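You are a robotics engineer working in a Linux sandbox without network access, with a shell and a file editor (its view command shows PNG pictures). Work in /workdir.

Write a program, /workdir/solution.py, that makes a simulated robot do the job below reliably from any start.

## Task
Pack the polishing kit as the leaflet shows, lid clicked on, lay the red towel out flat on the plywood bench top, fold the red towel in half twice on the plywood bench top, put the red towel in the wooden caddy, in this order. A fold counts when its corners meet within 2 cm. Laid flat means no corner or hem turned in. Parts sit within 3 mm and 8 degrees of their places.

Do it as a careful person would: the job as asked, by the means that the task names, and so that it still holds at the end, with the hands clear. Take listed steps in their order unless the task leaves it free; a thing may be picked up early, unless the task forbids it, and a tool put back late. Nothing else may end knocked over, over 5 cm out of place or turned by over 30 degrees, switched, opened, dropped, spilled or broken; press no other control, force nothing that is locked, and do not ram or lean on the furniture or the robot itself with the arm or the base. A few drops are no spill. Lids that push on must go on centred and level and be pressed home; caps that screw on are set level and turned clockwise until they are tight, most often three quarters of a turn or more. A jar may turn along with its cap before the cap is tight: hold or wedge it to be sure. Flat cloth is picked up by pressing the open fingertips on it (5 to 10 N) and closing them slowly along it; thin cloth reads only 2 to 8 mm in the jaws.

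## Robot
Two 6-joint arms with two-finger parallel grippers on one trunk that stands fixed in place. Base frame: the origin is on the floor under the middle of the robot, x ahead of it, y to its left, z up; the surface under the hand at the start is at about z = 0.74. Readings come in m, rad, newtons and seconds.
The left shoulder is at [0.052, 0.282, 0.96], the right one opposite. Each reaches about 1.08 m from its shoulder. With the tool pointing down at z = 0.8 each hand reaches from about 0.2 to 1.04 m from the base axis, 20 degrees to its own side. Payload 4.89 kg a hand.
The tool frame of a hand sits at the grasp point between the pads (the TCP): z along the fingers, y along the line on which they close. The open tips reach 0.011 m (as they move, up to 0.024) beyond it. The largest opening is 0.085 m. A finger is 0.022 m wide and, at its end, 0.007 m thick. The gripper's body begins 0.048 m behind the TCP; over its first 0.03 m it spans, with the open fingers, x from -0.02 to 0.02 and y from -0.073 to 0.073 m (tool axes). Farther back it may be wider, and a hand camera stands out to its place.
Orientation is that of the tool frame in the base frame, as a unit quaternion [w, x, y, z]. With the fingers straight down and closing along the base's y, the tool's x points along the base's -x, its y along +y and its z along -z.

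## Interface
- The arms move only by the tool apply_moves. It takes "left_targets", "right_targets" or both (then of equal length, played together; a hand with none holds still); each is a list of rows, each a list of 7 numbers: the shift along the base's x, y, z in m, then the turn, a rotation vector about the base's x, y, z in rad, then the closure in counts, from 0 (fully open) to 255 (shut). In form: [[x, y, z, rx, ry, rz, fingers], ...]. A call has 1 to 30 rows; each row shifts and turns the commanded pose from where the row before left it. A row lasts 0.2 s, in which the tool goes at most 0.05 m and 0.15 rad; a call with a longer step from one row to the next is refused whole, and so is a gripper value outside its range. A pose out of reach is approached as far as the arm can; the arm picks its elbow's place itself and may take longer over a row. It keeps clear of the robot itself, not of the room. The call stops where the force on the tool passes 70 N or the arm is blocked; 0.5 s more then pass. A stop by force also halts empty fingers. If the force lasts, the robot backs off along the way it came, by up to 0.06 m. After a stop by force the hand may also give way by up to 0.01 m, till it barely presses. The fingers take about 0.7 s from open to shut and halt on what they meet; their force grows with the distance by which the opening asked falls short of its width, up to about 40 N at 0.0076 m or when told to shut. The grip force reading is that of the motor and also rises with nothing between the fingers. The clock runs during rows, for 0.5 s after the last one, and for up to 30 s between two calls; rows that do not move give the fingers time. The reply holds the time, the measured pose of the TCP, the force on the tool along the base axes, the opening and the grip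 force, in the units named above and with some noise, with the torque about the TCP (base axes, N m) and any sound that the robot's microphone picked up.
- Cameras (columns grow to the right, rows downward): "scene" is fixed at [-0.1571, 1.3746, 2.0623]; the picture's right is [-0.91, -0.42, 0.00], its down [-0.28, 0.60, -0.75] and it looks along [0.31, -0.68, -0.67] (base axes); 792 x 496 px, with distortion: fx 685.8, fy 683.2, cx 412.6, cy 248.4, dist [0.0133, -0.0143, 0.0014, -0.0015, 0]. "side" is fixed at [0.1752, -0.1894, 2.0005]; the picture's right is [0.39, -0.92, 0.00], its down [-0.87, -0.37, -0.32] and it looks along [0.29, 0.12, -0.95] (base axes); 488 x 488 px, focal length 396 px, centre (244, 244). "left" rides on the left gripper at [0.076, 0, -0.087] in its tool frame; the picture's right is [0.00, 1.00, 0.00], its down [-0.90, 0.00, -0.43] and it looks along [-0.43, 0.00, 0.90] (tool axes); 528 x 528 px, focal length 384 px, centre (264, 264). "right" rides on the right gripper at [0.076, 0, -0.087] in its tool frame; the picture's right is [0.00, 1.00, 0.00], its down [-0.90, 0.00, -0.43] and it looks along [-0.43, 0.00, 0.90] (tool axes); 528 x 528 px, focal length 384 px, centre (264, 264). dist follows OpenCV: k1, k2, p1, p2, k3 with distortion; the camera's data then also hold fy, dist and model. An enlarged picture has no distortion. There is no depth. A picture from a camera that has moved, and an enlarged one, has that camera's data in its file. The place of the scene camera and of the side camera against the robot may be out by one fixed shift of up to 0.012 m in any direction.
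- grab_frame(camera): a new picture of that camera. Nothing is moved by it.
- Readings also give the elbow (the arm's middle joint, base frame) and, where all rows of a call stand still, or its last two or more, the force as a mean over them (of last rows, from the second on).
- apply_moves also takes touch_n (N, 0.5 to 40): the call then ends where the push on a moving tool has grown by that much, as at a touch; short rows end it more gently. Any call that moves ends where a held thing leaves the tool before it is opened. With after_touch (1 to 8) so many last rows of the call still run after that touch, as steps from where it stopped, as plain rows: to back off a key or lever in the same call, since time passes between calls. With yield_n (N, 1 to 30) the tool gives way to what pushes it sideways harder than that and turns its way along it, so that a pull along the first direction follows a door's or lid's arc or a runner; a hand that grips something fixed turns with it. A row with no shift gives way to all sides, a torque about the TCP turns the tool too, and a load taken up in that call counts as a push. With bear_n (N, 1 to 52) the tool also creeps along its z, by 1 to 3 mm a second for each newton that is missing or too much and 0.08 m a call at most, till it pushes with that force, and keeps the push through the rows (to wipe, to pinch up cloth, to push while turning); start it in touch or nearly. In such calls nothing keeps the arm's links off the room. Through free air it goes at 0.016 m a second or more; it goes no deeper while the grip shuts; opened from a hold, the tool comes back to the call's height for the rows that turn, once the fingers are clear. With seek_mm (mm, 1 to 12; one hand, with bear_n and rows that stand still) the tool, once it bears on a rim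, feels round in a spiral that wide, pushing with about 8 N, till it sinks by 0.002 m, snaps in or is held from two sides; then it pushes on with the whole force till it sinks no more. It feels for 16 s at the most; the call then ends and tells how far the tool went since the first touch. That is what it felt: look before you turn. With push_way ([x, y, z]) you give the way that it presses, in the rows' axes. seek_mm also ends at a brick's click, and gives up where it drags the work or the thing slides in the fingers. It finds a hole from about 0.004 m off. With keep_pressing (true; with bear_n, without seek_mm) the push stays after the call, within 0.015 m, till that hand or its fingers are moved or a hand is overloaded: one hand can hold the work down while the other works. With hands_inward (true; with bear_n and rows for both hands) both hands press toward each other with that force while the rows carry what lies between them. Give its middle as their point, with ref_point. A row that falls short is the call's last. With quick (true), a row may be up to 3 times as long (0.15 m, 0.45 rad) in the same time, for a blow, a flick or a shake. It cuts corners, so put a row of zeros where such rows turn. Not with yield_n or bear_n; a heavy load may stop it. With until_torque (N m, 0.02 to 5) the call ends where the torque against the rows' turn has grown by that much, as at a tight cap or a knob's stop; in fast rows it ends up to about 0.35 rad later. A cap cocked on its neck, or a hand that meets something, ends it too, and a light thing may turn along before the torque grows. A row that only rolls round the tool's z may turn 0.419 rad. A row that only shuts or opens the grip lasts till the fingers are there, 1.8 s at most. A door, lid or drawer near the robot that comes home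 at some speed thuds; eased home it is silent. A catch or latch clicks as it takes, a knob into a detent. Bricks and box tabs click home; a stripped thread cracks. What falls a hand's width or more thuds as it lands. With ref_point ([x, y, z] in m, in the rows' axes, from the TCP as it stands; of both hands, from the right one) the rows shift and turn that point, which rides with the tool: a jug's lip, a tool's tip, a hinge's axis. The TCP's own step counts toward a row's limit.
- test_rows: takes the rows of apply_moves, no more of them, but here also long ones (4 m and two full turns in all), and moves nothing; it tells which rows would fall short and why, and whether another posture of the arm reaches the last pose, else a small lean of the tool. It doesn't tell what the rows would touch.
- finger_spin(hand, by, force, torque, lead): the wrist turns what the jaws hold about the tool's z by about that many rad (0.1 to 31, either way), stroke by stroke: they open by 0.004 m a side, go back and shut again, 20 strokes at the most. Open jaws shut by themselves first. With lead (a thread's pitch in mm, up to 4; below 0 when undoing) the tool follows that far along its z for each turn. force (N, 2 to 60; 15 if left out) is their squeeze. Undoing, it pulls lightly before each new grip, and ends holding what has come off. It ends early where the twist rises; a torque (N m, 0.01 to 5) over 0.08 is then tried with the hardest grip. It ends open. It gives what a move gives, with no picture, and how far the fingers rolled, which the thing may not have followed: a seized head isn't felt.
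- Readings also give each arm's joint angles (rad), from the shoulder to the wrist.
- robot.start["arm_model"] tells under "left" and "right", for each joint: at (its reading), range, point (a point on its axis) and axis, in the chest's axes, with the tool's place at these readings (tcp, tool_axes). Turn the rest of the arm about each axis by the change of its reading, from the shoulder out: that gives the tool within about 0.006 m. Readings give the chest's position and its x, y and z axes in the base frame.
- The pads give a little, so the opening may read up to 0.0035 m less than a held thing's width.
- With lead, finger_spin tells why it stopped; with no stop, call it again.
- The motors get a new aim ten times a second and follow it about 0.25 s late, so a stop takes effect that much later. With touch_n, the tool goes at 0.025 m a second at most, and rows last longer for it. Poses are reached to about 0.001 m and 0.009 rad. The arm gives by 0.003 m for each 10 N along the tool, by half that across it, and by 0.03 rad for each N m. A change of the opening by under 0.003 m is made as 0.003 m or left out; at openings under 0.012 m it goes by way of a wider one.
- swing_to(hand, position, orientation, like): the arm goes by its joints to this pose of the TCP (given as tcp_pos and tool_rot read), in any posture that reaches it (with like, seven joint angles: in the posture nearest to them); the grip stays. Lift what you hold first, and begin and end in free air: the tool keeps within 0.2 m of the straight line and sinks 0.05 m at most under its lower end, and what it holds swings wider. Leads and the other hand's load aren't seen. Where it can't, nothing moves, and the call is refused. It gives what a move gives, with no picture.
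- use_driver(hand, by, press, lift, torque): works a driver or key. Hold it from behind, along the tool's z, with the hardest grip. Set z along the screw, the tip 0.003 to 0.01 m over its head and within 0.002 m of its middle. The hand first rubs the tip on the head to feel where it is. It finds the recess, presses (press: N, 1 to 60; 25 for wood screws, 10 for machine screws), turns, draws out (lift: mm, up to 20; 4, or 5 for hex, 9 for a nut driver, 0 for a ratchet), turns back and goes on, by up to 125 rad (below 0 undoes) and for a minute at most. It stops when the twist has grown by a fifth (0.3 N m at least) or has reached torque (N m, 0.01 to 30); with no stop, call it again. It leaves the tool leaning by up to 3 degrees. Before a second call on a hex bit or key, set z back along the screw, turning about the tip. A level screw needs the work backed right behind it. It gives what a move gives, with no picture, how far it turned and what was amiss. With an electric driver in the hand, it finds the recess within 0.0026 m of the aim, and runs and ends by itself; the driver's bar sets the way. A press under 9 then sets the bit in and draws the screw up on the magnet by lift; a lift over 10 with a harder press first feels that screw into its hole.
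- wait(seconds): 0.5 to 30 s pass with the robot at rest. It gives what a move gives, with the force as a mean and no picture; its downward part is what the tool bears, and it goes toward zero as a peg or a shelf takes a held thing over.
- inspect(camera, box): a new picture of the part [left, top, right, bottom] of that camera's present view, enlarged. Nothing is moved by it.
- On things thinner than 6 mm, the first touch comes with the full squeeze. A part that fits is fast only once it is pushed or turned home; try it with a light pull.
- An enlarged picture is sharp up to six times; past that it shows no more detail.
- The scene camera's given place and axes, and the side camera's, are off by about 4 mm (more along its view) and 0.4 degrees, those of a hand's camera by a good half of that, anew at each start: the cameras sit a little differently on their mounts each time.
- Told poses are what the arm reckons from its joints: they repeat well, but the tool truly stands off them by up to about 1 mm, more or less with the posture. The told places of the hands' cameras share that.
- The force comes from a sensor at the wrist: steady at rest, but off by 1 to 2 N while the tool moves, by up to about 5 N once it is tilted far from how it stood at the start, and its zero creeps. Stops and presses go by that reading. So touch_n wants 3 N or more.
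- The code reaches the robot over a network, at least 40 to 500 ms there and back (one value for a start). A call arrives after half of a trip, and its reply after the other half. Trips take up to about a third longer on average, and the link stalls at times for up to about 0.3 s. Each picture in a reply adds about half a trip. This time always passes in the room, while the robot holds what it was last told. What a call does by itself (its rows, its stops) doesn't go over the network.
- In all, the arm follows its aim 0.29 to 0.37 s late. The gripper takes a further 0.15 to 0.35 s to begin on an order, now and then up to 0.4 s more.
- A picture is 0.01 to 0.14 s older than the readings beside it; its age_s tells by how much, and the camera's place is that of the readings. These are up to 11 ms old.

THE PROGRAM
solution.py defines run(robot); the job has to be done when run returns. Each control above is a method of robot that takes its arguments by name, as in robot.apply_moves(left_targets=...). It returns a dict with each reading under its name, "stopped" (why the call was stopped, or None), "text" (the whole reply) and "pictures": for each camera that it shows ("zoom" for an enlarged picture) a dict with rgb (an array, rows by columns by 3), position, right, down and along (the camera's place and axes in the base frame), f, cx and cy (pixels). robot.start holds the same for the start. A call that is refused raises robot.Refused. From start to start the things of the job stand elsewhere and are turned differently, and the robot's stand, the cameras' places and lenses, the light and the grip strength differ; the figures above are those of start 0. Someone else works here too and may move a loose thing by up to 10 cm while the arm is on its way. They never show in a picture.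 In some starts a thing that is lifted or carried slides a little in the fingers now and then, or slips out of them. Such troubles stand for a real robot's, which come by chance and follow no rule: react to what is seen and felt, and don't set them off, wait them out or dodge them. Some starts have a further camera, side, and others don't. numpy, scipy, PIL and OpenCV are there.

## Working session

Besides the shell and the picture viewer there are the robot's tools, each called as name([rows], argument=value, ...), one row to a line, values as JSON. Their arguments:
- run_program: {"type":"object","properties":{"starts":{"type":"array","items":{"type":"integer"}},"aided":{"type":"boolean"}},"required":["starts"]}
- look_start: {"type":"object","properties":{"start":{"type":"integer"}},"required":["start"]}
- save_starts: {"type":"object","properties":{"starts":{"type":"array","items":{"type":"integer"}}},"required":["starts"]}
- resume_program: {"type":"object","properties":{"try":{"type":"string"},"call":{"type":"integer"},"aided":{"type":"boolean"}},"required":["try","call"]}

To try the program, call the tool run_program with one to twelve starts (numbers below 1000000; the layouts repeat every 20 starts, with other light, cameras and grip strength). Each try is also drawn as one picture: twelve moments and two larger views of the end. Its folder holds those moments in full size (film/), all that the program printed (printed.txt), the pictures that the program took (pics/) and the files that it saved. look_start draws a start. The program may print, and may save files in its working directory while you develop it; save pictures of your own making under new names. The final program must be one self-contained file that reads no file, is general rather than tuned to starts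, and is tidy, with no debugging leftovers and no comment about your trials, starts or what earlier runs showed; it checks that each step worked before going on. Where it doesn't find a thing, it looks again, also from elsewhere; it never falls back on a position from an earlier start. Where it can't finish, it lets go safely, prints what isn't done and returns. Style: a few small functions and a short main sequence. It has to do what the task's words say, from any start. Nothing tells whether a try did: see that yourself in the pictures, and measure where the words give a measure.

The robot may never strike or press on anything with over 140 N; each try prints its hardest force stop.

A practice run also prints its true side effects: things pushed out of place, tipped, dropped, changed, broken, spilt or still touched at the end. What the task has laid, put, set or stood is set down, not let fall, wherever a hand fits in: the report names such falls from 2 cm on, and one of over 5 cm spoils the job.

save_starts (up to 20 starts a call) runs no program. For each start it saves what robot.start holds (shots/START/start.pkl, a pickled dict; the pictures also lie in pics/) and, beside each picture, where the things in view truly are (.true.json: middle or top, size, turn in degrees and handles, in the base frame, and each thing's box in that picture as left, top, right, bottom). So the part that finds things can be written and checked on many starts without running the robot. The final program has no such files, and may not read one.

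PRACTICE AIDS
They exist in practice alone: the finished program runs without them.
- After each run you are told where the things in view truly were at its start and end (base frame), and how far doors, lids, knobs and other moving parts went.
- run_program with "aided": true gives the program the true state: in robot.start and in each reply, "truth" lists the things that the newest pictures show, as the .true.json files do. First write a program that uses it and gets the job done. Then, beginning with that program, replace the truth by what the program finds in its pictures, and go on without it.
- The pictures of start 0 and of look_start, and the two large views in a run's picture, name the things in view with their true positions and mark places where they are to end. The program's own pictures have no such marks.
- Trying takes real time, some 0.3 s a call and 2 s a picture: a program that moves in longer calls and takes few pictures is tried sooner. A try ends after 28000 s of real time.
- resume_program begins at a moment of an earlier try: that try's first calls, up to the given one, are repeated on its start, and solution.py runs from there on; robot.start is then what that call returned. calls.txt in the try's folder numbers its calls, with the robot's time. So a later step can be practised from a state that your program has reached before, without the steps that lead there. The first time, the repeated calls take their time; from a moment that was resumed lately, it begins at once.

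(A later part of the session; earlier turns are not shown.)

```bash
cd /workdir && sed -n 560,1050p solution.py
```

```text
    def look(self, hand=RIGHT):
        view = View(self.robot.grab_frame(camera=hand)["pictures"][hand], self.mounts[hand], self.tints.get(hand))
        self.tints.setdefault(hand, view.bench)
        return view

    def look_from(self, pose):
        self.arms.travel({RIGHT: pose}, 0.125, rest=2, width=OPEN)
        return self.look()


def in_sight(view, points):
    """Whether the points lie within the picture and clear of the open fingers."""
    column, row = view.pixel(points).T
    return (abs(column - 264) < 250) & (10 < row) & (row < np.where(abs(column - 264) < 100, 450, 310))


def grounds(view, room, part):
    """The points of bench, tray, block or tin on which the part may rest, to judge by its colours."""
    for (pixel, _), level in product(patches(view, part), (0, TRAY_FLOOR, CADDY_TOP)):
        spot = view.point(pixel, BENCH + level + 0.6 * part.height)
        if (in_sight(view, spot) and room.front < spot[0] < room.leaflet + 0.03 and spot[1] > room.wall
                and any(room.level(spot[:2] + 0.015 * heading(angle)) == level for angle in range(6))):
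            on_tin = part is LID and np.linalg.norm((spot - seat_of(room, LID))[:2]) < 0.03
            yield at(spot, SOCKET_FLOOR + 0.026 if on_tin else level)


def credible(room, part, score, foot, axis):
    """Whether the match is good, and the place not within the caddy's wood, the leaflet or the wax in the tin."""
    middle = foot + axis * part.height / 2
    if part is STICK and TIN in room.places and np.linalg.norm(middle - room.places[TIN][0] - 0.025 * UP) < 0.03:
        return False
    if axis[2] < 0.5:
        free = middle[2] > BENCH + room.level(middle)
    elif foot[2] > BENCH + BLOCK_TOP:
        free = room.level(foot) == CADDY_TOP
    else:
        free = room.off_walls(foot) > part.radius - 0.008
    mirrors = part is TIN and not axis[2]       # on its side, the tin's metal takes on the colours around it
    return free and foot[0] < room.leaflet - 0.012 and score > part.sure * (0.6 if mirrors else 1)


def find_part(view, room, part):
    """The part's foot and axis as this picture shows them, or None."""
    fits = []
    for ground in grounds(view, room, part):
        fits.append((*fit_part(view, part, ground, reach=25), UP))
        if part is not LID:
            fits.append(fit_lying(view, part, ground + part.radius * UP))
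        if part is TIN:
            fits.append((*fit_part(view, part, ground + part.height * UP, -UP, reach=25), -UP))
    fits = [fit for fit in fits if credible(room, part, *fit)]
    return max(fits, key=lambda fit: fit[0] + 0.05 * fit[2][2])[1:] if fits else None


def track(view, part, place, within):
    """The part's place as a close picture shows it; it must still be about where it was."""
    foot, axis = place
    if axis[2]:
        score, *found = *fit_part(view, part, foot, axis, reach=30), axis
    else:
        score, *found = fit_lying(view, part, foot + axis * part.height / 2, [bearing(axis)])
    if score < 0.55 * part.sure or np.linalg.norm(found[0] - foot) > within:
        raise Trouble(f"the {part.name} is not where it was")
    return found


def survey(job):
    """Look over the bench from several places until the caddy and all loose parts are found."""
    room, views = job.room, []
    room.caddy, room.places, room.towel = None, {}, []
    for ahead, y, z, yaw in [(0.15, -0.3, 1.2, 0), (0.1, 0, 1.17, 0), (0.22, -0.18, 1.15, 0.7),
                             (0.04, -0.35, 1.15, 0), (0.1, 0.08, 1.08, 0.6)]:
        views.append(job.look_from((room.front + ahead, y, z, yaw + 0.15 * (room.setbacks % 3), -0.05, 0)))
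        if room.caddy is None and (found := find_caddy(views[-1], job.packed))[0] > 0.65:
            room.caddy = found[1]
            room.places.update({part: (seat_of(room, part), UP) for part in job.packed})
        for part in KIT:
            if room.caddy is not None and part not in room.places and (place := find_part(views[-1], room, part)):
                room.places[part] = place
        cloth = views[-1].chart(views[-1].shares["towel"], (0, -1), (60, 90), 0.02)
        room.towel += list(0.02 * np.argwhere(cloth > 0.9) - (0, 1))
        if len(room.places) == len(KIT):
            break
    if room.caddy is None:
        raise Trouble("cannot see the caddy")
    return views


def calibrate_camera(job):
    """Look at the tin with the hand turned several ways, to learn how the camera really sits."""
    views = survey(job)
    if TIN not in job.room.places:
        raise Trouble("cannot see the wax tin")
    foot, _ = job.room.places[TIN]
    for yaw in (-1.6, 1.6, 0):
        options = [(posed(foot, (0.02, 0, 0.14), (turn, lean, 0)), 0.03 * abs(lean) + 0.004 * abs(turn - yaw))
                   for turn, lean in product(YAWS, LEANS)]
        views.append(job.look_from(job.room.best_pose(RIGHT, options, OPEN)[0]))
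    fits = [(view, *fit_part(view, TIN, foot)) for view in views]
    tops = [(view, place + TIN.height * UP) for view, score, place in fits if score > 0.7]
    if min(score for _, score, _ in fits[-3:]) < 0.7 or np.ptp([top for _, top in tops], axis=0).max() > 0.015:
        raise Trouble("the tin did not stay in one place")
    job.mounts[RIGHT] = calibrate([(view, view.pixel(top), top[2]) for view, top in tops])


# ---------------------------------------------------------------- handling the kit

YAWS = np.arange(-2.2, 2.21, 0.2)
LEANS = np.arange(-0.6, 0.61, 0.1)
TIPPING = (1.07, -0.5)                      # two leans a quarter turn apart
FLIPPING = (1.15, -0.82)                    # two leans so far apart that the lid, let go, falls on over


@dataclass
class Grip:
    """A part in the right hand: its foot and its axis in the tool frame."""
    part: Part
    foot: np.ndarray
    axis: np.ndarray

    @classmethod
    def at(cls, part, place, pose):
        back = attitude(pose[3:]).inv()
        return cls(part, back.apply(place[0] - pose[:3]), back.apply(place[1].copy()))

    def place(self, pose):
        turn = attitude(pose[3:])
        return pose[:3] + turn.apply(self.foot), turn.apply(self.axis)

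    def upright(self, foot, yaw):
        """The pose that stands the part on this point."""
        return posed(foot, self.foot, (yaw, np.arctan2(self.axis[0], -self.axis[2]), 0))


def grasp_pose(part, place, angles):
    """The pose that has the fingertips on both sides of the part; if they lean, it is their lower corner."""
    foot, axis = place
    if axis[2] > 0.5:
        tips = foot + part.grip * UP
    else:
        depth = min(0.014, (part.height / 2 if axis[2] else part.radius) - 0.003)
        tips = foot + axis * (part.height / 2 - 0.002 * (not axis[2])) - depth * UP
    slant = attitude(angles).apply(UP)[:2]
    tips = tips + np.r_[0.009 * abs(axis[2]) * slant, 0.011 * np.linalg.norm(slant)]
    return posed(tips, (0, 0, tip_reach(2 * part.radius)), angles)


def seat_of(room, part):
    """Where the part's foot is to end."""
    return at(from_caddy(room.caddy, [part.socket, SOCKET_ROW]), SOCKET_FLOOR + 0.022 * (part is LID))


def plan_seating(room, part):
    """Angles of the hand for taking the standing part and for seating it, with one lean for both."""
    plans = []
    for lean in LEANS:
        (take, first), (put, second) = [
            room.best_pose(RIGHT, [(grasp_pose(part, place, (yaw, lean, 0)), 0.002 * abs(yaw)) for yaw in YAWS],
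                           2 * part.radius + spare, ignore)
            for place, spare, ignore in [(room.places[part], 0.016, [part]),
                                         ((seat_of(room, part), UP), 0.008, [part, TIN, "caddy"])]]
        plans.append((min(first, second) + 0.2 * (first + second) - 0.025 * abs(lean), take[3:], put[3:]))
    return max(plans, key=lambda plan: plan[0])[1:]


def sight_seat(job, part, angles):
    """Look at the part's socket, or at the tin for the lid, from close by."""
    seat = seat_of(job.room, part)
    view = job.look_from(shifted(grasp_pose(part, (seat, UP), angles), 0.09 * UP))
    if part is LID:
        score, middle = fit_part(view, TIN, at(seat, SOCKET_FLOOR), reach=20, sunk=BLOCK_TOP - SOCKET_FLOOR)
    else:
        score, middle = fit_socket(view, part, seat[:2])
    if score < 0.55:
        raise Trouble(f"the place for the {part.name} is not where it was")
    job.room.caddy[:2] += middle[:2] - seat[:2]


def take(job, part, angles):
    """Come down on the part in stages, looking at it each time, and grip it."""
    arms, room, width = job.arms, job.room, 2 * part.radius + 0.016
    for over in (0.1, 0.06):
        view = job.look_from(shifted(grasp_pose(part, room.places[part], angles), over * UP))
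        room.places[part] = track(view, part, room.places[part], 0.014)
    pose = grasp_pose(part, room.places[part], angles)
    arms.go(RIGHT, shifted(pose, 0.06 * UP), width=width, rest=2)
    if not (arms.go(RIGHT, pose, step=0.01, touch_n=4) and arms.settle(RIGHT, pose)):
        raise Trouble(f"the way down to the {part.name} is blocked")
    if room.places[part][1][2] > 0.5 and abs(angles[1]) < 0.7:
        track(job.look(), part, room.places[part], 0.008)
    arms.jaws([RIGHT], 2 * part.radius - 0.003, rows=3)
    arms.jaws([RIGHT], 2 * part.radius - 0.016, rows=3)
    if abs(arms.width(RIGHT) - 2 * part.radius + 0.002) > 0.006:
        raise Trouble(f"the {part.name} is not in the hand")
    job.grip = Grip.at(part, room.places.pop(part), pose)
    job.grip.foot[1] = 0


def lift_needed(room, grip, pose):
    """How far the pose must rise for hand and part to clear what is under them, even if the part slides down."""
    (foot, axis), part, radius = grip.place(pose), grip.part, grip.part.radius
    slide = min(0.016, part.height - part.grip)
    ends = np.array([foot, foot + axis * part.height]) + (radius * abs(axis[2]) - slide) * UP
    balls = np.r_[hand_balls(pose, 2 * radius), np.c_[ends, [radius] * 2]]
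    lifts = [np.where(aside < balls[:, 3] + 0.012, balls[:, 3] + 0.008 - above, -1)
             for aside, above in room.obstacles(balls)]
    return max(np.max(lifts), BENCH + room.level(foot) + 0.004 - (balls[-2:, 2] - radius).min(),
               BENCH + 0.003 - (balls[:-2, 2] - balls[:-2, 3]).min())


def carry(job, goal):
    """Bring the held part over the goal, slowly and no higher than the things on the way need."""
    room, grip, start, routes = job.room, job.grip, job.arms.pose(RIGHT), []
    way = goal - start
    count = 3 + int(max(np.linalg.norm(way[:2]) / 0.015, np.abs(way[3:]).sum() / 0.12))
    share = np.linspace(0, 1, count)
    for bulge, skew in [(0, 1), *product((-0.16, -0.1, -0.05, 0.05, 0.1, 0.16), (0.6, 1.6))]:
        poses = start + np.outer(share, way)
        poses[:, :2] += np.outer(bulge * np.sin(np.pi * share ** skew), across(heading(bearing(way))))
        heights = poses[:, 2] + [lift_needed(room, grip, pose) for pose in poses]
        steps = np.abs(np.subtract.outer(range(count), range(count)))
        poses[:, 2] = (heights - 0.012 * np.maximum(steps - 1, 0)).max(axis=1)
        feet = np.array([grip.place(pose)[0] for pose in poses])
        tight = min(min(room.clearance(RIGHT, pose, 2 * grip.part.radius) for pose in poses[1:-1:2]),
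                    feet[1:, 0].min() - room.front - 0.03, 0)
        length = np.linalg.norm(np.diff(poses[:, :2], axis=0), axis=1).sum()
        routes.append((length * (np.mean(feet[:, 2]) - BENCH + 0.03) - tight, poses))
    _, poses = min(routes, key=lambda route: route[0])
    if not (job.arms.go(RIGHT, *poses, step=0.024, rest=1) and job.arms.settle(RIGHT, poses[-1])):
        raise Trouble(f"the {grip.part.name} slipped out")


def lower(job, pose, force):
    """Come straight down until something bears; give how far over the pose that was."""
    job.arms.go(RIGHT, shifted(pose, -0.007 * UP), step=0.002, touch_n=force)
    return job.arms.pose(RIGHT)[2] - pose[2]


def let_go(job):
    """Open the right hand a little, lift it clear and take any steep lean out of it."""
    arms, job.grip = job.arms, None
    arms.jaws([RIGHT], min(OPEN, arms.width(RIGHT) + 0.012), rows=3)
    for _ in range(2):
        clear = shifted(arms.pose(RIGHT), max(0, BENCH + 0.125 - arms.pose(RIGHT)[2]) * UP)
        if arms.go(RIGHT, clear, np.r_[clear[:4], np.clip(clear[4], LEANS[0], LEANS[-1]), clear[5]], step=0.02):
            break


def free_spot(room, near):
    """A clear place on the bench, in easy reach and not far from this point."""
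    points = np.array([at(xy) for xy in product(np.arange(room.front + 0.12, min(room.leaflet - 0.15, 0.76), 0.02),
                                                np.arange(room.wall + 0.25, 0.05, 0.02))])
    gaps = [aside for aside, _ in room.obstacles(points, ["caddy"])]
    gaps.append((np.abs(to_caddy(room.caddy, points[:, :2])) - CADDY_HALF).max(axis=1))
    gaps += [np.linalg.norm(points[:, :2] - point, axis=1) + 0.03 for point in room.towel]
    return points[np.argmax(np.minimum(np.min(gaps, axis=0), 0.09) - 0.1 * np.linalg.norm(points - near, axis=1))]


def yaws_along(direction):
    """The yaws at which the jaws close square to this direction."""
    return [yaw for yaw in bearing(direction) + np.pi * np.arange(-1, 2) if abs(yaw) < 2.3]


def grasps_along(part, place, leans):
    """Poses with these leans that take a fallen part by its sides."""
    return [grasp_pose(part, place, (yaw, lean, 0)) for yaw, lean in product(yaws_along(place[1]), leans)]


def righting_grasp(room, part, place):
    """The best pose for taking a fallen part so that the hand can tip it upright, and its worth."""
    options = [(pose, 0) for pose in grasps_along(part, place, TIPPING)
               if pose[4] * heading(pose[3]) @ place[1][:2] > 0]
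    return room.best_pose(RIGHT, options, 2 * part.radius + 0.016, [part], enough=0.01)


def set_aside(job, lean=None):
    """Put the held part down at a clear place: on its foot or, given a lean, on its side and ready to be stood up."""
    room, grip, pose = job.room, job.grip, job.arms.pose(RIGHT)
    spot, middle = free_spot(room, pose[:3]), grip.foot + grip.axis * grip.part.height / 2
    if lean is None:
        options = [(grip.upright(spot, yaw), 0.002 * abs(yaw - pose[3])) for yaw in YAWS]
    else:
        goals = [posed(spot + grip.part.radius * UP, middle, (yaw, lean, 0)) for yaw in YAWS]
        options = [(goal, 0.001 * abs(goal[3]) - 2 * righting_grasp(room, grip.part, grip.place(goal))[1])
                   for goal in goals]
    goal, _ = room.best_pose(RIGHT, options, 2 * grip.part.radius + 0.012)
    carry(job, goal)
    lower(job, goal, 5)
    let_go(job)
    room.caddy = None


def draw_clear(job, part, middle, ways, span):
    """Grip a part that is hemmed in, where it is `span` wide, and draw it along the most open of these ways."""
    arms, room, width = job.arms, job.room, min(OPEN, span + 0.03)
    gaps = [aside for aside, _ in room.obstacles(middle + 0.025 * ways, [part])]
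    way = ways[np.min(gaps, axis=0).argmax()]
    off_wall = max(0, 0.012 - room.off_walls(middle)) if middle[2] < BENCH + CADDY_TOP else 0
    tips = middle + off_wall * way - 0.008 * UP
    options = [(posed(tips, (0, 0, tip_reach(span)), (yaw, lean, 0)), 0.02 * abs(lean))
               for yaw, lean in product(yaws_along(way), LEANS)]
    pose, _ = room.best_pose(RIGHT, options, width, [part])
    arms.travel({RIGHT: shifted(pose, 0.06 * UP)}, 0.125, width=width)
    arms.go(RIGHT, pose, step=0.01, touch_n=4)
    arms.jaws([RIGHT], span - 0.006, rows=5)
    arms.go(RIGHT, *[shifted(arms.pose(RIGHT), ahead * way + height * UP)
                     for ahead, height in [(0, 0.006), (0.035, 0.006), (0.035, 0.002)]], step=0.01)
    let_go(job)
    room.caddy = None


def level_ways(angle, count):
    """So many level directions, spread evenly round from this angle."""
    return np.array([np.r_[heading(angle + 2 * np.pi * turn / count), 0] for turn in range(count)])


def stand_up(job, part):
    """Stand a fallen part on its foot, or else bring it to where there is room to do that."""
    room, place = job.room, job.room.places[part]
    if part is STICK:                       # its ends are alike
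        flipped = place[0] + part.height * place[1], -place[1]
        room.places[part] = place = max(place, flipped, key=lambda way: righting_grasp(room, part, way)[1])
    steep, worth = righting_grasp(room, part, place)
    options = [(pose, 0.02 * abs(pose[4])) for pose in grasps_along(part, place, LEANS)]
    plain, spare = room.best_pose(RIGHT, options, 2 * part.radius + 0.016, [part])
    if worth > 0.004:
        take(job, part, steep[3:])
        set_aside(job)
    elif spare > -0.002:
        take(job, part, plain[3:])
        set_aside(job, plain[4])
    else:
        middle = place[0] + place[1] * part.height / 2
        draw_clear(job, part, middle, level_ways(bearing(across(place[1])), 2), part.height)


def turn_over(job, part):
    """Lay the upturned tin on its side, or the upturned lid the right way up."""
    leans = FLIPPING if part is LID else TIPPING
    options = [(grasp_pose(part, job.room.places[part], (yaw, lean, 0)), 0.002 * abs(yaw))
               for yaw, lean in product(YAWS, leans)]
    pose, _ = job.room.best_pose(RIGHT, options, 2 * part.radius + 0.016, [part])
    take(job, part, pose[3:])
    job.lid_upturned = False
    set_aside(job, sum(leans) - pose[4])


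def unlean(job, part, views):
    """A part that shows only as a patch by a wall of the caddy leans there: draw it away, so that it lies flat."""
    room = job.room
    spots = [(size, view.point(pixel, BENCH + CADDY_TOP)) for view in views for pixel, size in patches(view, part)]
    spots = [(size, *spot) for size, spot in spots if -0.01 < room.off_walls(spot) < 0.03 and size > 100]
    if not spots:
        raise Trouble(f"cannot see the {part.name}")
    draw_clear(job, part, at(max(spots)[1:], 0.02), level_ways(room.caddy[2], 4), 2 * part.radius)


def seat_part(job, yaw):
    """Carry the held part to its seat and set it in."""
    arms, part = job.arms, job.grip.part
    home = job.grip.upright(seat_of(job.room, part), yaw)
    carry(job, home)
    view = job.look()
    if not caddy_stays(view, job.room.caddy):
        raise Trouble("the caddy has moved")
    short = lower(job, home, 12)
    if short > 0.004:
        arms.jaws([RIGHT], arms.asked[RIGHT], rows=2, bear_n=12, seek_mm=4, push_way=[0, 0, -1])
        still = arms.pose(RIGHT)[2] - home[2]       # a part that has slid in the fingers is home early
        if still > 0.006 and (part is LID or still > max(0.012, short - 0.008)):
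            job.lid_upturned = part is LID
            raise Trouble(f"the {part.name} does not go in")
        job.room.caddy[:2] += 0.5 * (arms.pose(RIGHT) - home)[:2]
    let_go(job)


def press_home(job, part, angles):
    """Feel with the fingertips whether the part sits at its depth; the lid is pressed until it clicks."""
    arms, width = job.arms, 0.026 if part in (TIN, LID) else 0.0
    pose = posed(seat_of(job.room, part) + part.height * UP, (0, 0, tip_reach(width)), angles)
    pose[2] += 0.011 * abs(np.sin(angles[1]))
    arms.travel({RIGHT: shifted(pose, 0.025 * UP)}, 0.125, width=width, rest=2)
    proud = lower(job, pose, 5)
    job.room.places[part] = (seat_of(job.room, part) + max(0, proud / 2) * UP, UP)
    for force in (35, 48):
        if part is LID and -0.005 < proud < 0.006 and (force == 35 or not arms.clicked):
            arms.jaws([RIGHT], width, rows=8, bear_n=force, push_way=[0, 0, -1])
    arms.raise_by([RIGHT], 0.006, step=0.003)
    let_go(job)
    return -0.005 < proud < 0.006 and (part is not LID or arms.clicked)


def pack(job, part):
    """One try at getting the part into its place, or at least to where it can be taken."""
    room, (foot, axis) = job.room, job.room.places[part]
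    if axis[2] < 0.5 or job.lid_upturned:
        return turn_over(job, part) if axis[2] else stand_up(job, part)
    taking, putting = plan_seating(room, part)
    if room.level(foot) < BLOCK_TOP:
        sight_seat(job, part, putting)
        job.arms.clicked = False
        take(job, part, taking)
        seat_part(job, putting[0])
        if not press_home(job, part, putting):
            raise Trouble(f"the {part.name} does not sit in its place")
    elif np.linalg.norm((foot - seat_of(room, part))[:2]) > 0.012 or not press_home(job, part, putting):
        take(job, part, taking)
        return set_aside(job)
    job.packed.append(part)


def put_away(job):
    """After a mishap, set down whatever is still held; all must then be looked for afresh."""
    try:
        if job.grip and job.arms.width(RIGHT) > 2 * job.grip.part.radius - 0.008:
            set_aside(job)
    except Trouble as trouble:
        print("Also:", trouble)
    let_go(job)
    job.room.caddy = None


def pack_kit(job):
    """Put the parts into their places in the leaflet's order."""
    job.arms.move({LEFT: [PARKED[LEFT]], RIGHT: [(0.48, -0.3, 1.2, 0, 0, 0)]}, rest=1)
    find_edges(job.look(), job.room)
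    for _ in range(24):
        part = KIT[len(job.packed)]
        try:
            if not job.mounts[RIGHT].any():
                calibrate_camera(job)
            views = survey(job) if job.room.caddy is None or part not in job.room.places else []
            if part in job.room.places:
                pack(job, part)
            else:
                unlean(job, part, views)
        except Trouble as trouble:
            print("Trying again:", trouble)
            put_away(job)
        job.room.setbacks += part not in job.packed
        if len(job.packed) == len(KIT):
            return
    raise Trouble(f"the {KIT[len(job.packed)].name} is not in its place")


# ---------------------------------------------------------------- seeing the towel

TOWEL = 0.326
DIAGONAL = TOWEL * np.sqrt(2)
LAYER = 0.0012                              # what one layer of cloth reads in the jaws
PINCH, INSET = 0.052, 0.042                 # a corner is gathered over this width, this far from its tip


def outline_in(view, height=0.002):
    """The outline of the towel as this picture shows it, in points a millimetre apart, or None."""
    cell, corner = 0.001, np.array([0.2, -0.8])
    mask = np.uint8(view.chart(view.shares["towel"], corner, (1000, 1500), cell, height) > 0.5)
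    contours = [contour for contour in cv2.findContours(mask, cv2.RETR_EXTERNAL, cv2.CHAIN_APPROX_NONE)[0]
                if cv2.contourArea(contour) > 5000]
    return corner + cell * max(contours, key=cv2.contourArea)[:, 0, ::-1] if contours else None


def area_of(outline):
    return cv2.contourArea(np.float32(outline))


def box_of(outline):
    """The smallest rectangle round the outline: its middle and its half sides, the longer one first."""
    corners = cv2.boxPoints(cv2.minAreaRect(np.float32(outline))).astype(float)
    return corners.mean(axis=0), *sorted(np.diff(corners[:3], axis=0) / 2, key=np.linalg.norm, reverse=True)


def find_front(view, guess):
    """The x of the bench's near edge, from the stretches of it that neither towel nor fingers hide."""
    cell, corner, size = 0.0005, np.array([guess - 0.03, view.place[1] - 0.3]), (120, 1200)
    shown = in_sight(view, at((guess - 0.005, corner[1])) + np.outer(range(size[1]), (0, cell, 0)))
    shown &= view.chart(view.shares["towel"], corner, size, cell).max(axis=0) < 0.3
    if shown.sum() < 40:
        return guess
    warmth = np.median(view.chart(view.tint[..., 1] + view.tint[..., 2], corner, size, cell)[:, shown], axis=1)
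    return corner[0] + cell * ndimage.gaussian_filter1d(np.exp(warmth), 2, order=1).argmax()


def look_down(job, hand, xy, span):
    """Bring this hand's camera over the point, high enough to take in a span; the other hand stands back."""
    offset = LENS + max(0.35, 1.45 * span) * np.array([-0.22, 0, 0.975])
    options = [(posed(at(xy), offset, (yaw, lean, 0)), 0.03 * abs(lean - 0.2) + 0.002 * abs(yaw))
               for yaw, lean in product((-0.5, 0, 0.5), LEANS)]
    job.arms.park(OTHER[hand])
    job.arms.travel({hand: job.room.best_pose(hand, options, OPEN)[0]}, 0.15, width=OPEN, rest=2)
    return job.look(hand)
```

```bash
cd /workdir && sed -n 1050,1590p solution.py
```

```text
    return job.look(hand)


def see_towel(job, hand, near, span):
    """The whole outline of the towel, which is first looked for near this point.

    The bench's edge is noted from the same picture, so that the camera's errors cancel between the two.
    """
    for y in (0.2, -0.1, 0.4, 0.1, 0.2):
        view = look_down(job, hand, near, span)
        outline = outline_in(view)
        if outline is not None and in_sight(view, np.c_[outline, [BENCH] * len(outline)]).all():
            job.room.front = find_front(view, job.room.front)
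            return outline
        near, span = (job.room.front + 0.2, y) if outline is None else box_of(outline)[0], min(1.25 * span, 0.6)
    raise Trouble("cannot see the whole towel")


@dataclass
class Tip:
    """A point of the outline, the way from it into the cloth, and the angle of the outline there."""
    point: np.ndarray
    inward: np.ndarray
    angle: float

    @classmethod
    def at(cls, outline, index):
        rays = np.roll(outline, -index, axis=0) - outline[index]
        beyond = np.flatnonzero(np.linalg.norm(rays, axis=1) > 0.045)
        first, second = unit(rays[beyond[0]]), unit(rays[beyond[-1]])
        return cls(outline[index], unit(first + second + 1e-9), np.arccos(np.clip(first @ second, -1, 1)))

    def inset(self, depth):
        return self.point + depth * self.inward


def tips_of(outline):
    """The ends of the outline's longest chord, and the points farthest to either side of it."""
    hull = cv2.convexHull(np.float32(outline), returnPoints=False)[:, 0]
    spans = np.linalg.norm(outline[hull, None] - outline[hull], axis=2)
    ends = hull[list(np.unravel_index(spans.argmax(), spans.shape))]
    aside = outline @ across(outline[ends[1]] - outline[ends[0]])
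    return [[Tip.at(outline, index) for index in pair] for pair in (ends, (aside.argmin(), aside.argmax()))]


# ---------------------------------------------------------------- handling the towel

def share_out(points):
    """Which hand takes which of two points."""
    return dict(zip(HANDS, sorted(points, key=lambda point: -point[1] - 0.3 * point[0])))


def tip_pose(point, angles):
    """The pose that has the lower edge of the shut fingertips at this point."""
    return posed(point + 0.011 * abs(np.sin(angles[1])) * UP, (0, 0, tip_reach(0.0)), angles)


def gap_between(left, right):
    """The room between the two hands and wrists at these poses."""
    first, second = [np.r_[hand_balls(pose, PINCH), arm_balls(hand, pose)[1]]
                     for hand, pose in [(LEFT, left), (RIGHT, right)]]
    return (np.linalg.norm(first[:, None, :3] - second[:, :3], axis=2) - first[:, None, 3] - second[:, 3]).min()


def rate_routes(room, routes, turns=(-np.pi, 0, np.pi)):
    """Ways (worth, poses by hand) of following routes of (fingertip point, yaw), with the hands turned and leaning."""
    options = []
    for hand, route in routes.items():
        plans = [[tip_pose(point, (yaw + turn, lean, 0)) for point, yaw in route]
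                 for turn, lean in product(turns, LEANS)]
        rated = [(min(0.02, *(room.clearance(hand, pose, 0.03) for pose in poses)) - 0.015 * abs(poses[0][4])
                  - 0.002 * abs(poses[0][3]), poses) for poses in plans if max(abs(pose[3]) for pose in poses) < 2.2]
        options.append(sorted(rated, key=lambda option: -option[0])[:20])
    for choice in product(*options):
        ratings, paths = zip(*choice)
        yield sum(ratings) + min(0.05, *map(gap_between, *paths)) - 0.05, dict(zip(routes, paths))


def plan_routes(job, routes, **options):
    """The best poses for these routes that the arms can follow."""
    refused = []
    for worth, plan in sorted(rate_routes(job.room, routes, **options), key=lambda way: -way[0]):
        angles = np.array([poses[0][3:] for poses in plan.values()])
        if worth > -0.04 and all(np.abs(angles - other).max() > 0.15 for other in refused):
            if job.arms.reaches({hand: [shifted(poses[0], 0.12 * UP), *poses] for hand, poses in plan.items()}):
                return plan
            refused.append(angles)
    raise Trouble("the towel lies out of reach")


def jaw_yaw(closing):
    """The yaw, within a quarter turn of zero, at which the jaws close along this direction."""
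    return bearing(closing) % np.pi - np.pi / 2


def press_on(job, poses, width, force):
    """Set the fingertips on the cloth at these poses."""
    arms = job.arms
    arms.travel({hand: shifted(pose, 0.05 * UP) for hand, pose in poses.items()}, 0.12, width=width, rest=1)
    arms.lead({hand: [shifted(pose, 0.006 * UP)] for hand, pose in poses.items()}, step=0.02)
    arms.jaws(list(poses), width, rows=6, bear_n=force, push_way=[0, 0, -1])


def drag(job, plan, width, force):
    """Slide the cloth under the fingertips from the first poses of the plan to the second."""
    arms = job.arms
    press_on(job, {hand: poses[0] for hand, poses in plan.items()}, width, force)
    arms.move({hand: [np.r_[poses[1][:2], arms.pose(hand)[2], poses[1][3:]]] for hand, poses in plan.items()},
              step=0.009, bear_n=force, push_way=[0, 0, -1])
    for _ in range(2):
        if arms.raise_by(list(plan), 0.04, step=0.02):
            break


def pinch(job, poses):
    """Gather the cloth between the fingertips at these poses; a hand that gets too little opens wider."""
    arms, empty, force = job.arms, list(poses), 7
    for wider in (0, 0.008, 0.016, 0.004):
        press_on(job, {hand: poses[hand] for hand in empty}, PINCH + wider, force)
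        for _ in range(3):
            arms.asked.update({hand: min(OPEN, max(0.0, arms.width(hand))) for hand in empty})
            if arms.jaws(empty, 0.0, rows=9, bear_n=force, push_way=[0, 0, -1]):
                break
        empty = [hand for hand in empty if arms.width(hand) < 1.2 * LAYER]
        if not empty:
            return
    raise Trouble("the towel does not come between the fingers")


def hoist(job, routes):
    """Pinch the towel where both routes begin, lead it along them and let go; tell whether both hands kept hold."""
    arms, plan = job.arms, plan_routes(job, routes)
    pinch(job, {hand: poses[0] for hand, poses in plan.items()})
    for stage in range(1, len(plan[LEFT])):
        for _ in range(2):
            if arms.move({hand: [poses[stage]] for hand, poses in plan.items()}, step=0.015):
                break
        held = min(map(arms.width, HANDS)) > LAYER / 2
        if not held and routes[LEFT][stage][0][2] < BENCH + 0.03:
            break
    arms.jaws(HANDS, 0.045, rows=4)
    arms.move({hand: [shifted(arms.pose(hand), height * UP) for height in (0.01, 0.02, 0.05)] for hand in HANDS},
              step=0.02)
    return held


def homeward(room, spots, length):
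    """Where two opposite corners go, this far apart, for the towel to lie square at its folding place."""
    chord = spots[LEFT] - spots[RIGHT]
    reach = length / 2 * unit(np.copysign(1, chord))
    return {hand: room.home() + SIDE[hand] * reach for hand in HANDS}


def tent(job, ends):
    """Lift the towel by two opposite corners, so that the other two fall out, and set it down again."""
    spots = share_out([tip.inset(INSET) for tip in ends])
    goals = homeward(job.room, spots, np.linalg.norm(spots[LEFT] - spots[RIGHT]))
    first, last = [jaw_yaw(across(places[LEFT] - places[RIGHT])) for places in (spots, goals)]
    last += np.pi * round((first - last) / np.pi)
    stations = [(0, 0), (0, 0.025), (0.2, 0.015), (0.45, 0.015), (0.7, 0.015), (1, 0.015), (1, 0.14), (1, 0.005)]
    return hoist(job, {hand: [(at(spots[hand] + share * (goals[hand] - spots[hand]), height),
                               first + share * (last - first)) for share, height in stations] for hand in HANDS})


def drape(job, tips):
    """Hang the towel from two neighbouring corners, so that every roll falls out, and draw it out on the bench."""
    spots = share_out([tip.inset(INSET) for tip in tips])
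    chord, middle = spots[LEFT] - spots[RIGHT], (spots[LEFT] + spots[RIGHT]) / 2
    turn, routes = bearing(ASIDE) - bearing(chord), {}
    sense = np.sign(across(chord) @ (tips[0].inward + tips[1].inward))
    for hand, spot in spots.items():
        yaw = jaw_yaw(across(min(tips, key=lambda tip: np.linalg.norm(tip.point - spot)).inward))
        side = job.room.home() + SIDE[hand] * np.linalg.norm(chord) / 2 * ASIDE
        routes[hand] = [(at(spot + sense * ahead * unit(across(chord)), height), yaw)
                        for ahead, height in [(0, 0), (0, 0.025), (0.1, 0.2)]]
        routes[hand] += [(at(side + sense * ahead * AHEAD, height), yaw + 0.7 * turn) for ahead, height in
                         [(-0.19, 0.35), (-0.19, 0.305), (-0.13, 0.275), (-0.06, 0.22), (0.11, 0.04), (0.16, 0.01)]]
    return hoist(job, routes)


def smooth(job, tips, force):
    """Draw two opposite corners apart under the fingertips."""
    spots = share_out([tip.inset(0.03) for tip in tips])
    goals = homeward(job.room, spots, DIAGONAL - 0.06)
    routes = {hand: [(at(spots[hand]), 0), (at(goals[hand]), 0)] for hand in HANDS}
    drag(job, plan_routes(job, routes, turns=np.arange(-1.6, 1.7, 0.4)), 0.0, force)


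def oddness(tips):
    """How unlike the two ends of a free hem these tips are."""
    length = np.linalg.norm(tips[0].point - tips[1].point)
    return sum(abs(tip.angle - np.pi / 2) for tip in tips) + 10 * abs(length - TOWEL)


def spread(job):
    """Open the towel out and smooth it until it lies as a full square."""
    middle, lifted, strokes = (job.room.front + 0.21, 0.2), False, 0
    for _ in range(18):
        outline = see_towel(job, LEFT, middle, DIAGONAL)
        (ends, sides), middle = tips_of(outline), box_of(outline)[0]
        covered = area_of(outline) / TOWEL ** 2
        sharp = max(tip.angle for tip in sides) < 1.85
        stretched = np.linalg.norm(ends[1].point - ends[0].point) > DIAGONAL - 0.025
        if sharp and covered > max(0.96 - 0.004 * strokes, 0.915):
            return
        if strokes % 6 == 3 and covered < 0.9 and not lifted:
            lifted = drape(job, min(product(ends, sides), key=oddness))
        elif stretched and not (sharp or lifted):
            lifted = tent(job, ends)
        else:
            smooth(job, sides if sharp or lifted else ends, 4 if strokes < 3 else 8)
            lifted, strokes = False, strokes + 1
    raise Trouble("the towel does not lie flat")


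# ---------------------------------------------------------------- folding

OVERHANG = 0.021                            # much more, and the hem hangs down
GAP = 0.004                                 # between the bench's edge and the finger under the hem
CREEP = 0.004                               # carrying draws the upper half this far back from the corners
TILTS = (1.0, 0.9, 0.8, 0.7, 0.6, 0.5)
CLOSING = (0.065, 0.04, 0.012, 0.0)         # openings by which the jaws shut on a hem


def corners_of(outline):
    """The corners of a four-sided outline that lies about square to the bench: [near, far][right, left]."""
    middle, *halves = box_of(outline)
    ahead, aside = sorted(halves, key=lambda half: -abs(unit(half)[0]))
    axes = np.array([ahead * np.sign(ahead[0]), aside * np.sign(aside[1])])
    local = (outline - middle) @ np.linalg.inv(axes)

    def hems(along, out):
        chosen = [(sign * out > 0.6) & (abs(along) < 0.8) for sign in (-1, 1)]
        return [np.polyfit(along[points], out[points], 1) for points in chosen]

    return middle + np.array([[np.linalg.solve([[1, -end[0]], [-side[0], 1]], [end[1], side[1]])
                               for side in hems(*local.T)] for end in hems(*local.T[::-1])]) @ axes


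def tilted(point, yaw, lean, tilt, width=0.0):
    """The pose with the fingertips about this point and the hand then tipped to point forward."""
    turn = Rotation.from_rotvec([0, -tilt, 0]) * Rotation.from_euler("ZY", (yaw, lean))
    return posed(point, (0, 0, tip_reach(width)), turn.as_euler("ZYX"))


def see_folded(job, folds):
    """The corners of the towel, which must lie as the neat rectangle that so many folds give."""
    size = TOWEL / np.array([(1, 1), (1, 2), (2, 2)][folds])
    outline = see_towel(job, RIGHT, job.room.home() - 0.02 * AHEAD, size[0] + 0.06)
    sides = 2 * np.linalg.norm(box_of(outline)[1:], axis=1)
    if np.abs(sides - size).max() > 0.025 or area_of(outline) < 0.88 * sides.prod():
        raise Trouble("the towel does not lie neatly")
    return corners_of(outline)


def shove(job, spot, goal, turn):
    """Slide and turn the towel under the open fingertips of the right hand."""
    drag(job, {RIGHT: [posed(at(xy, 0.004), (0, 0, tip_reach(OPEN)), (yaw, 0, 0))
                       for xy, yaw in [(spot, -turn / 2), (goal, turn / 2)]]}, OPEN, 8)


def slide_out(job, corners):
    """Slide the towel until its near side stands out over the bench's edge; give its corners.

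    That side droops, so its place is reckoned from the far one. The cloth is always drawn, never pushed.
    """
    for _ in range(4):
        goal = np.array([job.room.front - OVERHANG + 0.003 * job.room.setbacks + TOWEL, job.room.home()[1]])
        near, far = corners
        if (np.abs(far.mean(axis=0) - goal) < (0.003, 0.015)).all() and np.ptp(far[:, 0]) < 0.006:
            return corners
        side = unit(far[1] - far[0])
        inward = far[:, 0].mean() > goal[0]
        back = TOWEL - 0.065 if inward else 0.06
        shove(job, far.mean(axis=0) + back * across(side), goal - (back + 0.002 * inward) * AHEAD, np.arcsin(side[0]))
        outline = see_towel(job, RIGHT, goal - TOWEL / 2 * AHEAD, TOWEL + 0.03)
        corners = corners_of(outline)
    raise Trouble("the towel does not slide to the bench's edge")


def scoop(room, y, out, angles, tilt):
    """Poses that bring one finger under the hem that stands so far out at this y, shut the jaws on it and raise it.

    The stations are the lower fingertip's distance from the bench's edge, its height, the opening and the tilt.
    """
    corner = 0.011 * abs(np.sin(angles[1]))                 # by which a leaning fingertip reaches farther
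    low, high = max(0.016 - OPEN * np.sin(tilt), -0.04), 0.004 + corner * np.cos(tilt)
    clear = GAP + 0.0015 * (1 + room.setbacks) + corner * np.sin(tilt)
    stations = [(0, 0.07, OPEN, 0), (out + 0.012, 0.03, OPEN, tilt), (out + 0.012, low, OPEN, tilt),
                (clear, low, OPEN, tilt), (clear, high, OPEN, tilt), *[(GAP, high, width, tilt) for width in CLOSING],
                (0, 0.023, 0.0, tilt)]
    return [tilted(at((room.front - back + width / 2 * np.cos(tip), y), height + width / 2 * np.sin(tip)),
                   *angles, tip, width) for back, height, width, tip in stations]


def left_behind(job, hand):
    """Whether a layer still stands out over the bench's edge below the hand that has raised the hem."""
    view, corner = job.look(hand), (job.room.front - 0.03, job.arms.pose(hand)[1] - 0.04)
    return np.count_nonzero(view.chart(view.shares["towel"], corner, (23, 80), 0.001) > 0.5) > 50


def take_hem(job, paths, layers):
    """From over the hem, scoop it up and grip it by its faces; the bench's edge is sighted from close by first."""
    arms, planned = job.arms, job.room.front
    job.room.front = find_front(job.look(), planned)

    def stage(steps):
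        return {hand: [shifted(pose, (job.room.front - planned, 0, 0)) for pose in poses[steps]]
                for hand, poses in paths.items()}

    if (arms.move(stage(np.s_[1:4]), step=0.015, rest=1)
            and arms.move(stage(np.s_[4:-2]), step=0.005, width=(OPEN, *CLOSING[:-1]), touch_n=15)
            and any(arms.move(stage(np.s_[-2:-1]), step=0.004, width=0.0) for _ in range(3))
            and all(0.5 * layers * LAYER < arms.width(hand) < layers * LAYER + 0.0025 for hand in paths)):
        arms.move(stage(np.s_[-1:]), step=0.012, rest=2)
        if not any(left_behind(job, hand) for hand in paths):
            return
        arms.move(stage(np.s_[-2:-1]), step=0.008)
    arms.jaws(list(paths), OPEN, rows=3)
    arms.move({hand: [shifted(arms.pose(hand), (-0.03, 0, 0)), *poses[1::-1]] for hand, poses in paths.items()},
              step=0.012)
    raise Trouble("the hem does not lie flat between the fingers")


def arc(start, goal, angles, back):
    """Poses that carry the hem, which is held at the start, over to the goal; the hand ends tipped by `back`."""
    top = np.linalg.norm(goal - start) / 2 - 0.025
    return [tilted(at(start + share * (goal - start), 0.014 + height * top), *angles, tip) for share, height, tip in
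            [(0.4, 0.92, 0.2), (0.5, 1, 0), (0.6, 0.92, 0), (0.82, 0.42, back), (0.92, 0.18, back), (0.96, 0.1, back),
             (1, 0, back)]]


def sight_corners(job, corners, ahead):
    """The towel's near (-1) or far (1) corners, right and left, as the hand over each sees it, or else as expected."""
    cell, half, free, seen = 0.0005, 24, 36, []
    rows, columns = np.indices((2 * half + 1,) * 2) - half
    for hand, corner in zip((RIGHT, LEFT), corners):
        view, cloth = job.look(hand), (ahead * rows < 0) & (SIDE[hand] * columns < 0)
        chart = view.chart(view.shares["towel"], corner - (half + free) * cell, (2 * (half + free) + 1,) * 2, cell,
                           0.0035 * ahead)
        weights = np.float32(cloth / cloth.sum() - 3 * ~cloth / (~cloth).sum())
        score, where = peak(cv2.matchTemplate(chart, weights, cv2.TM_CCORR))
        seen.append(corner + (where - free) * cell * (score > 0.6))
    return np.array(seen)


def fall(overhang):
    """How far beyond the fingertips a hem lands that was taken with this overhang."""
    return 0.0205 + 1.5 * (overhang - OVERHANG)


def plan_fold(job, corners):
    """For each hand, the poses that take up its near corner and those that lay it on the far one."""
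    room, (near, far) = job.room, corners
    apart = near[1, 1] - near[0, 1] - 0.04
    starts = {hand: np.array([room.front - GAP, near[:, 1].mean() + SIDE[hand] * apart / 2]) for hand in HANDS}
    ends = {hand: far.mean(axis=0) + SIDE[hand] * apart / 2 * unit(far[1] - far[0]) for hand in HANDS}
    goals = {hand: end - fall(room.front + TOWEL - end[0]) * AHEAD for hand, end in ends.items()}
    wide = apart > 0.2
    for back, tilt, leans in product((-0.3, 0), TILTS, [(0, 0), (0.3, 0)] if wide else [(-0.3, -0.3), (-0.1, -0.5)]):
        angles = {hand: (-SIDE[hand] * np.pi / 2, lean) for hand, lean in zip(HANDS, leans)}
        taking = {hand: scoop(room, starts[hand][1], OVERHANG, angles[hand], tilt) for hand in HANDS}
        laying = {hand: arc(starts[hand], goals[hand], angles[hand], back) for hand in HANDS}
        if (min(room.clearance(hand, pose, 0.02) for hand in HANDS for pose in laying[hand]) > 0
                and job.arms.reaches({hand: taking[hand] + laying[hand] for hand in HANDS})):
            return taking, laying
    raise Trouble("the towel lies out of reach")


def fold(job, folds):
    """Carry the near side of the towel, which has so many folds as yet, over onto the far one."""
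    arms, corners = job.arms, slide_out(job, see_folded(job, folds))
    taking, laying = plan_fold(job, corners)
    planned = job.room.front + TOWEL - corners[1, :, 0]
    arms.park(RIGHT)
    arms.travel({hand: poses[0] for hand, poses in taking.items()}, 0.1, width=OPEN, rest=2)
    near = sight_corners(job, corners[0], -1)
    take_hem(job, taking, 2 ** folds)
    arms.lead({hand: poses[:-2] for hand, poses in laying.items()}, step=0.012, rest=2)
    far = sight_corners(job, corners[1], 1)
    overhang = (2 * planned + job.room.front + TOWEL - far[:, 0]) / 3       # from both sightings
    ahead = far[:, 0] - fall(overhang) - (corners[1, :, 0] - fall(planned))
    # After the first fold, the towel has free corners on the left only.
    aside = (far - near - np.diff(corners.mean(axis=1), axis=0))[folds:, 1].mean()
    arms.lead({hand: [shifted(pose, np.r_[np.array([shift, aside]) + CREEP * folds, 0]) for pose in laying[hand][-2:]]
               for hand, shift in zip((RIGHT, LEFT), ahead)}, step=0.012, rest=1)
    sweep_off(job, HANDS, AHEAD)
    arms.move({hand: [shifted(arms.pose(hand), [0, 0.06 * SIDE[hand], 0.05])] for hand in HANDS})
    arms.park(*HANDS)


def turn_towel(job, folds, angle):
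    """Turn the folded towel on the bench."""
    shove(job, see_folded(job, folds).mean(axis=(0, 1)), job.room.home(), angle)


def sweep_off(job, hands, way):
    """Let go of a hem, moving on so that it falls forward."""
    arms = job.arms
    arms.jaws(hands, 0.014, rows=2)
    arms.move({hand: [shifted(arms.pose(hand), np.r_[0.013 * way, 0.013])] for hand in hands}, step=0.006, width=0.04)
    arms.move({hand: [shifted(arms.pose(hand), np.r_[0.01 * way, 0.04])] for hand in hands}, step=0.01)


# ---------------------------------------------------------------- stowing

PEAK = 0.034                                # how far the four corners stand out over the bench's edge
SLING = DIAGONAL / 2 - PEAK - 0.002         # how far the folded towel hangs below the fingertips


def slide_corners_out(job):
    """Slide the folded towel, which lies with its four corners toward the robot, out to the edge; give their y."""
    middle = job.room.home()
    for _ in range(5):
        outline = see_towel(job, RIGHT, middle, 0.27)
        goal = np.array([job.room.front - PEAK + 0.003 * job.room.setbacks, job.room.home()[1]])
        near, _, _, far = sorted(corners_of(outline).reshape(4, 2), key=lambda corner: corner[0])
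        way, middle = unit(far - near), goal + DIAGONAL / 4 * AHEAD
        if (np.abs(near - goal) < (0.003, 0.015)).all() and abs(way[1]) < 0.08:
            return near[1]
        shove(job, near + 0.1 * way, goal + 0.1 * AHEAD, -bearing(way))
    raise Trouble("the towel does not slide to the bench's edge")


def rate_layings(room):
    """Ways of laying the towel along a diagonal of the tray: (worth, angles for taking it, poses, direction).

    A tipped hand buckles the hanging towel, so it tips late if there is room for that.
    """
    stations = [(-0.135, SLING + 0.04), (-0.125, SLING + 0.003), (-0.105, SLING - 0.008), (-0.105, SLING - 0.04),
                (-0.02, 0.09), (0.106 - PEAK, 0.014)]
    tilts = (0.3, 0.15, 0, -0.15, -0.3)
    for quarter, sense, lean, early, late in product(range(-4, 5), (-1, 1), LEANS[::2], tilts, tilts):
        yaw = room.caddy[2] + (quarter + 0.5) * np.pi / 2
        way = sense * across(heading(yaw))
        if abs(yaw) < 2.2 and abs(late - early) < 0.4:
            turns = (Rotation.from_rotvec(np.outer([early] * 5 + [late], np.r_[across(way), 0]))
                     * Rotation.from_euler("ZY", (yaw, lean))).as_euler("ZYX")
            poses = [posed(at(from_caddy(room.caddy, TRAY) + ahead * way, TRAY_FLOOR + height), (0, 0, tip_reach(0.0)),
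                           turn) for (ahead, height), turn in zip(stations, turns)]
            past_parts = way @ across(heading(room.caddy[2])) < 0
            worth = (min(0.012, *(room.clearance(RIGHT, pose, 0.03) for pose in poses)) - 0.004 * past_parts
                     - 0.015 * abs(lean) - 0.06 * abs(early) - 0.015 * abs(late - 0.3) - 0.001 * abs(yaw))
            yield worth, (sense * np.pi / 2, lean), poses, way


def peel(room, y, angles):
    """Poses that raise the towel by its corners, which are held at this y, until it hangs free."""
    return [tilted(at((room.front - GAP + ahead, y + aside), height), *angles, 0)
            for ahead, aside, height in [(0.11, 0, 0.095), (0.2, 0, 0.17), (0.21, -0.05, SLING + 0.1)]]


def plan_stowing(job, y):
    """The best poses that the arm can follow to take, raise, carry and lay the towel, and the direction of laying."""
    layings = sorted(rate_layings(job.room), key=lambda option: -option[0])[:60]
    for (worth, angles, laying, way), tilt in product(layings, TILTS):
        taking, raising = scoop(job.room, y, PEAK, angles, tilt), peel(job.room, y, angles)
        carrying = [*np.linspace(raising[-1], shifted(laying[0], 0.06 * UP), 3)[1:], laying[0]]
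        if job.arms.reaches({RIGHT: taking + raising + carrying + laying}):
            return taking, raising, carrying, laying[1:], way
    raise Trouble("the caddy's tray is out of reach")


def stow(job):
    """Take the folded towel by its four corners and lay it in the caddy's tray."""
    arms, y = job.arms, slide_corners_out(job)
    survey(job)
    taking, raising, carrying, laying, way = plan_stowing(job, y)
    arms.travel({RIGHT: taking[0]}, 0.1, width=OPEN)
    take_hem(job, {RIGHT: taking}, 4)
    arms.lead({RIGHT: raising}, step=0.015)
    arms.lead({RIGHT: carrying}, step=0.02, rest=4)
    arms.lead({RIGHT: laying}, step=0.012)
    sweep_off(job, [RIGHT], way)


def check_tray(job):
    """Make sure that the towel lies folded within the tray."""
    outline = outline_in(look_down(job, RIGHT, from_caddy(job.room.caddy, TRAY), 0.26), 0.008)
    if outline is None or np.abs(to_caddy(job.room.caddy, outline) - TRAY).max() > 0.12:
        raise Trouble("the towel does not lie within the tray")
    if abs(area_of(outline) / TOWEL ** 2 - 0.26) > 0.03:
        raise Trouble("the towel has not stayed folded")


# ---------------------------------------------------------------- the job

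def persist(job, step, *details):
    """Do a step on the towel; after a mishap, let go and begin it again."""
    for setbacks in range(3):
        job.room.setbacks = setbacks
        try:
            return step(job, *details)
        except Trouble as trouble:
            if setbacks == 2:
                raise
            print("Trying again:", trouble)
            clear_hands(job)


def clear_hands(job):
    """Set down what the hands hold of the towel, and take them out of the way."""
    arms = job.arms
    holding = [hand for hand in HANDS if 0.0006 < arms.width(hand) < 0.012 and arms.asked[hand] == 0]
    if holding:
        arms.move({hand: [np.r_[max(arms.pose(hand)[0], job.room.front + 0.05), arms.pose(hand)[1], BENCH + 0.07,
                                arms.pose(hand)[3:]]] for hand in holding}, step=0.012, touch_n=8)
        arms.jaws(holding, 0.04, rows=4)
    arms.park(*HANDS)


def lay_flat(job):
    persist(job, spread)


def fold_twice(job):
    """After each fold, the towel is turned so that the side to be taken next faces the robot."""
    for folds, angle in enumerate((0.5 * np.pi, 0.75 * np.pi)):
        persist(job, fold, folds)
        persist(job, turn_towel, folds + 1, angle)


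def put_in_caddy(job):
    persist(job, stow)
    check_tray(job)


def run(robot):
    job = Job(robot)
    steps = {"pack the kit": pack_kit, "lay the towel flat": lay_flat,
             "fold the towel twice": fold_twice, "put the towel in the caddy": put_in_caddy}
    for done, step in enumerate(steps.values()):
        try:
            step(job)
        except Exception as trouble:        # whatever it was, the hands must still let go
            print(f"Stopped: {trouble}. Not done: " + "; ".join(list(steps)[done:]))
            break
    clear_hands(job)
```

```bash
cd /workdir && rm -rf src_117 && cp -r src src_117 && cp solution.py solution_117.py
```

```text
(no output)
```

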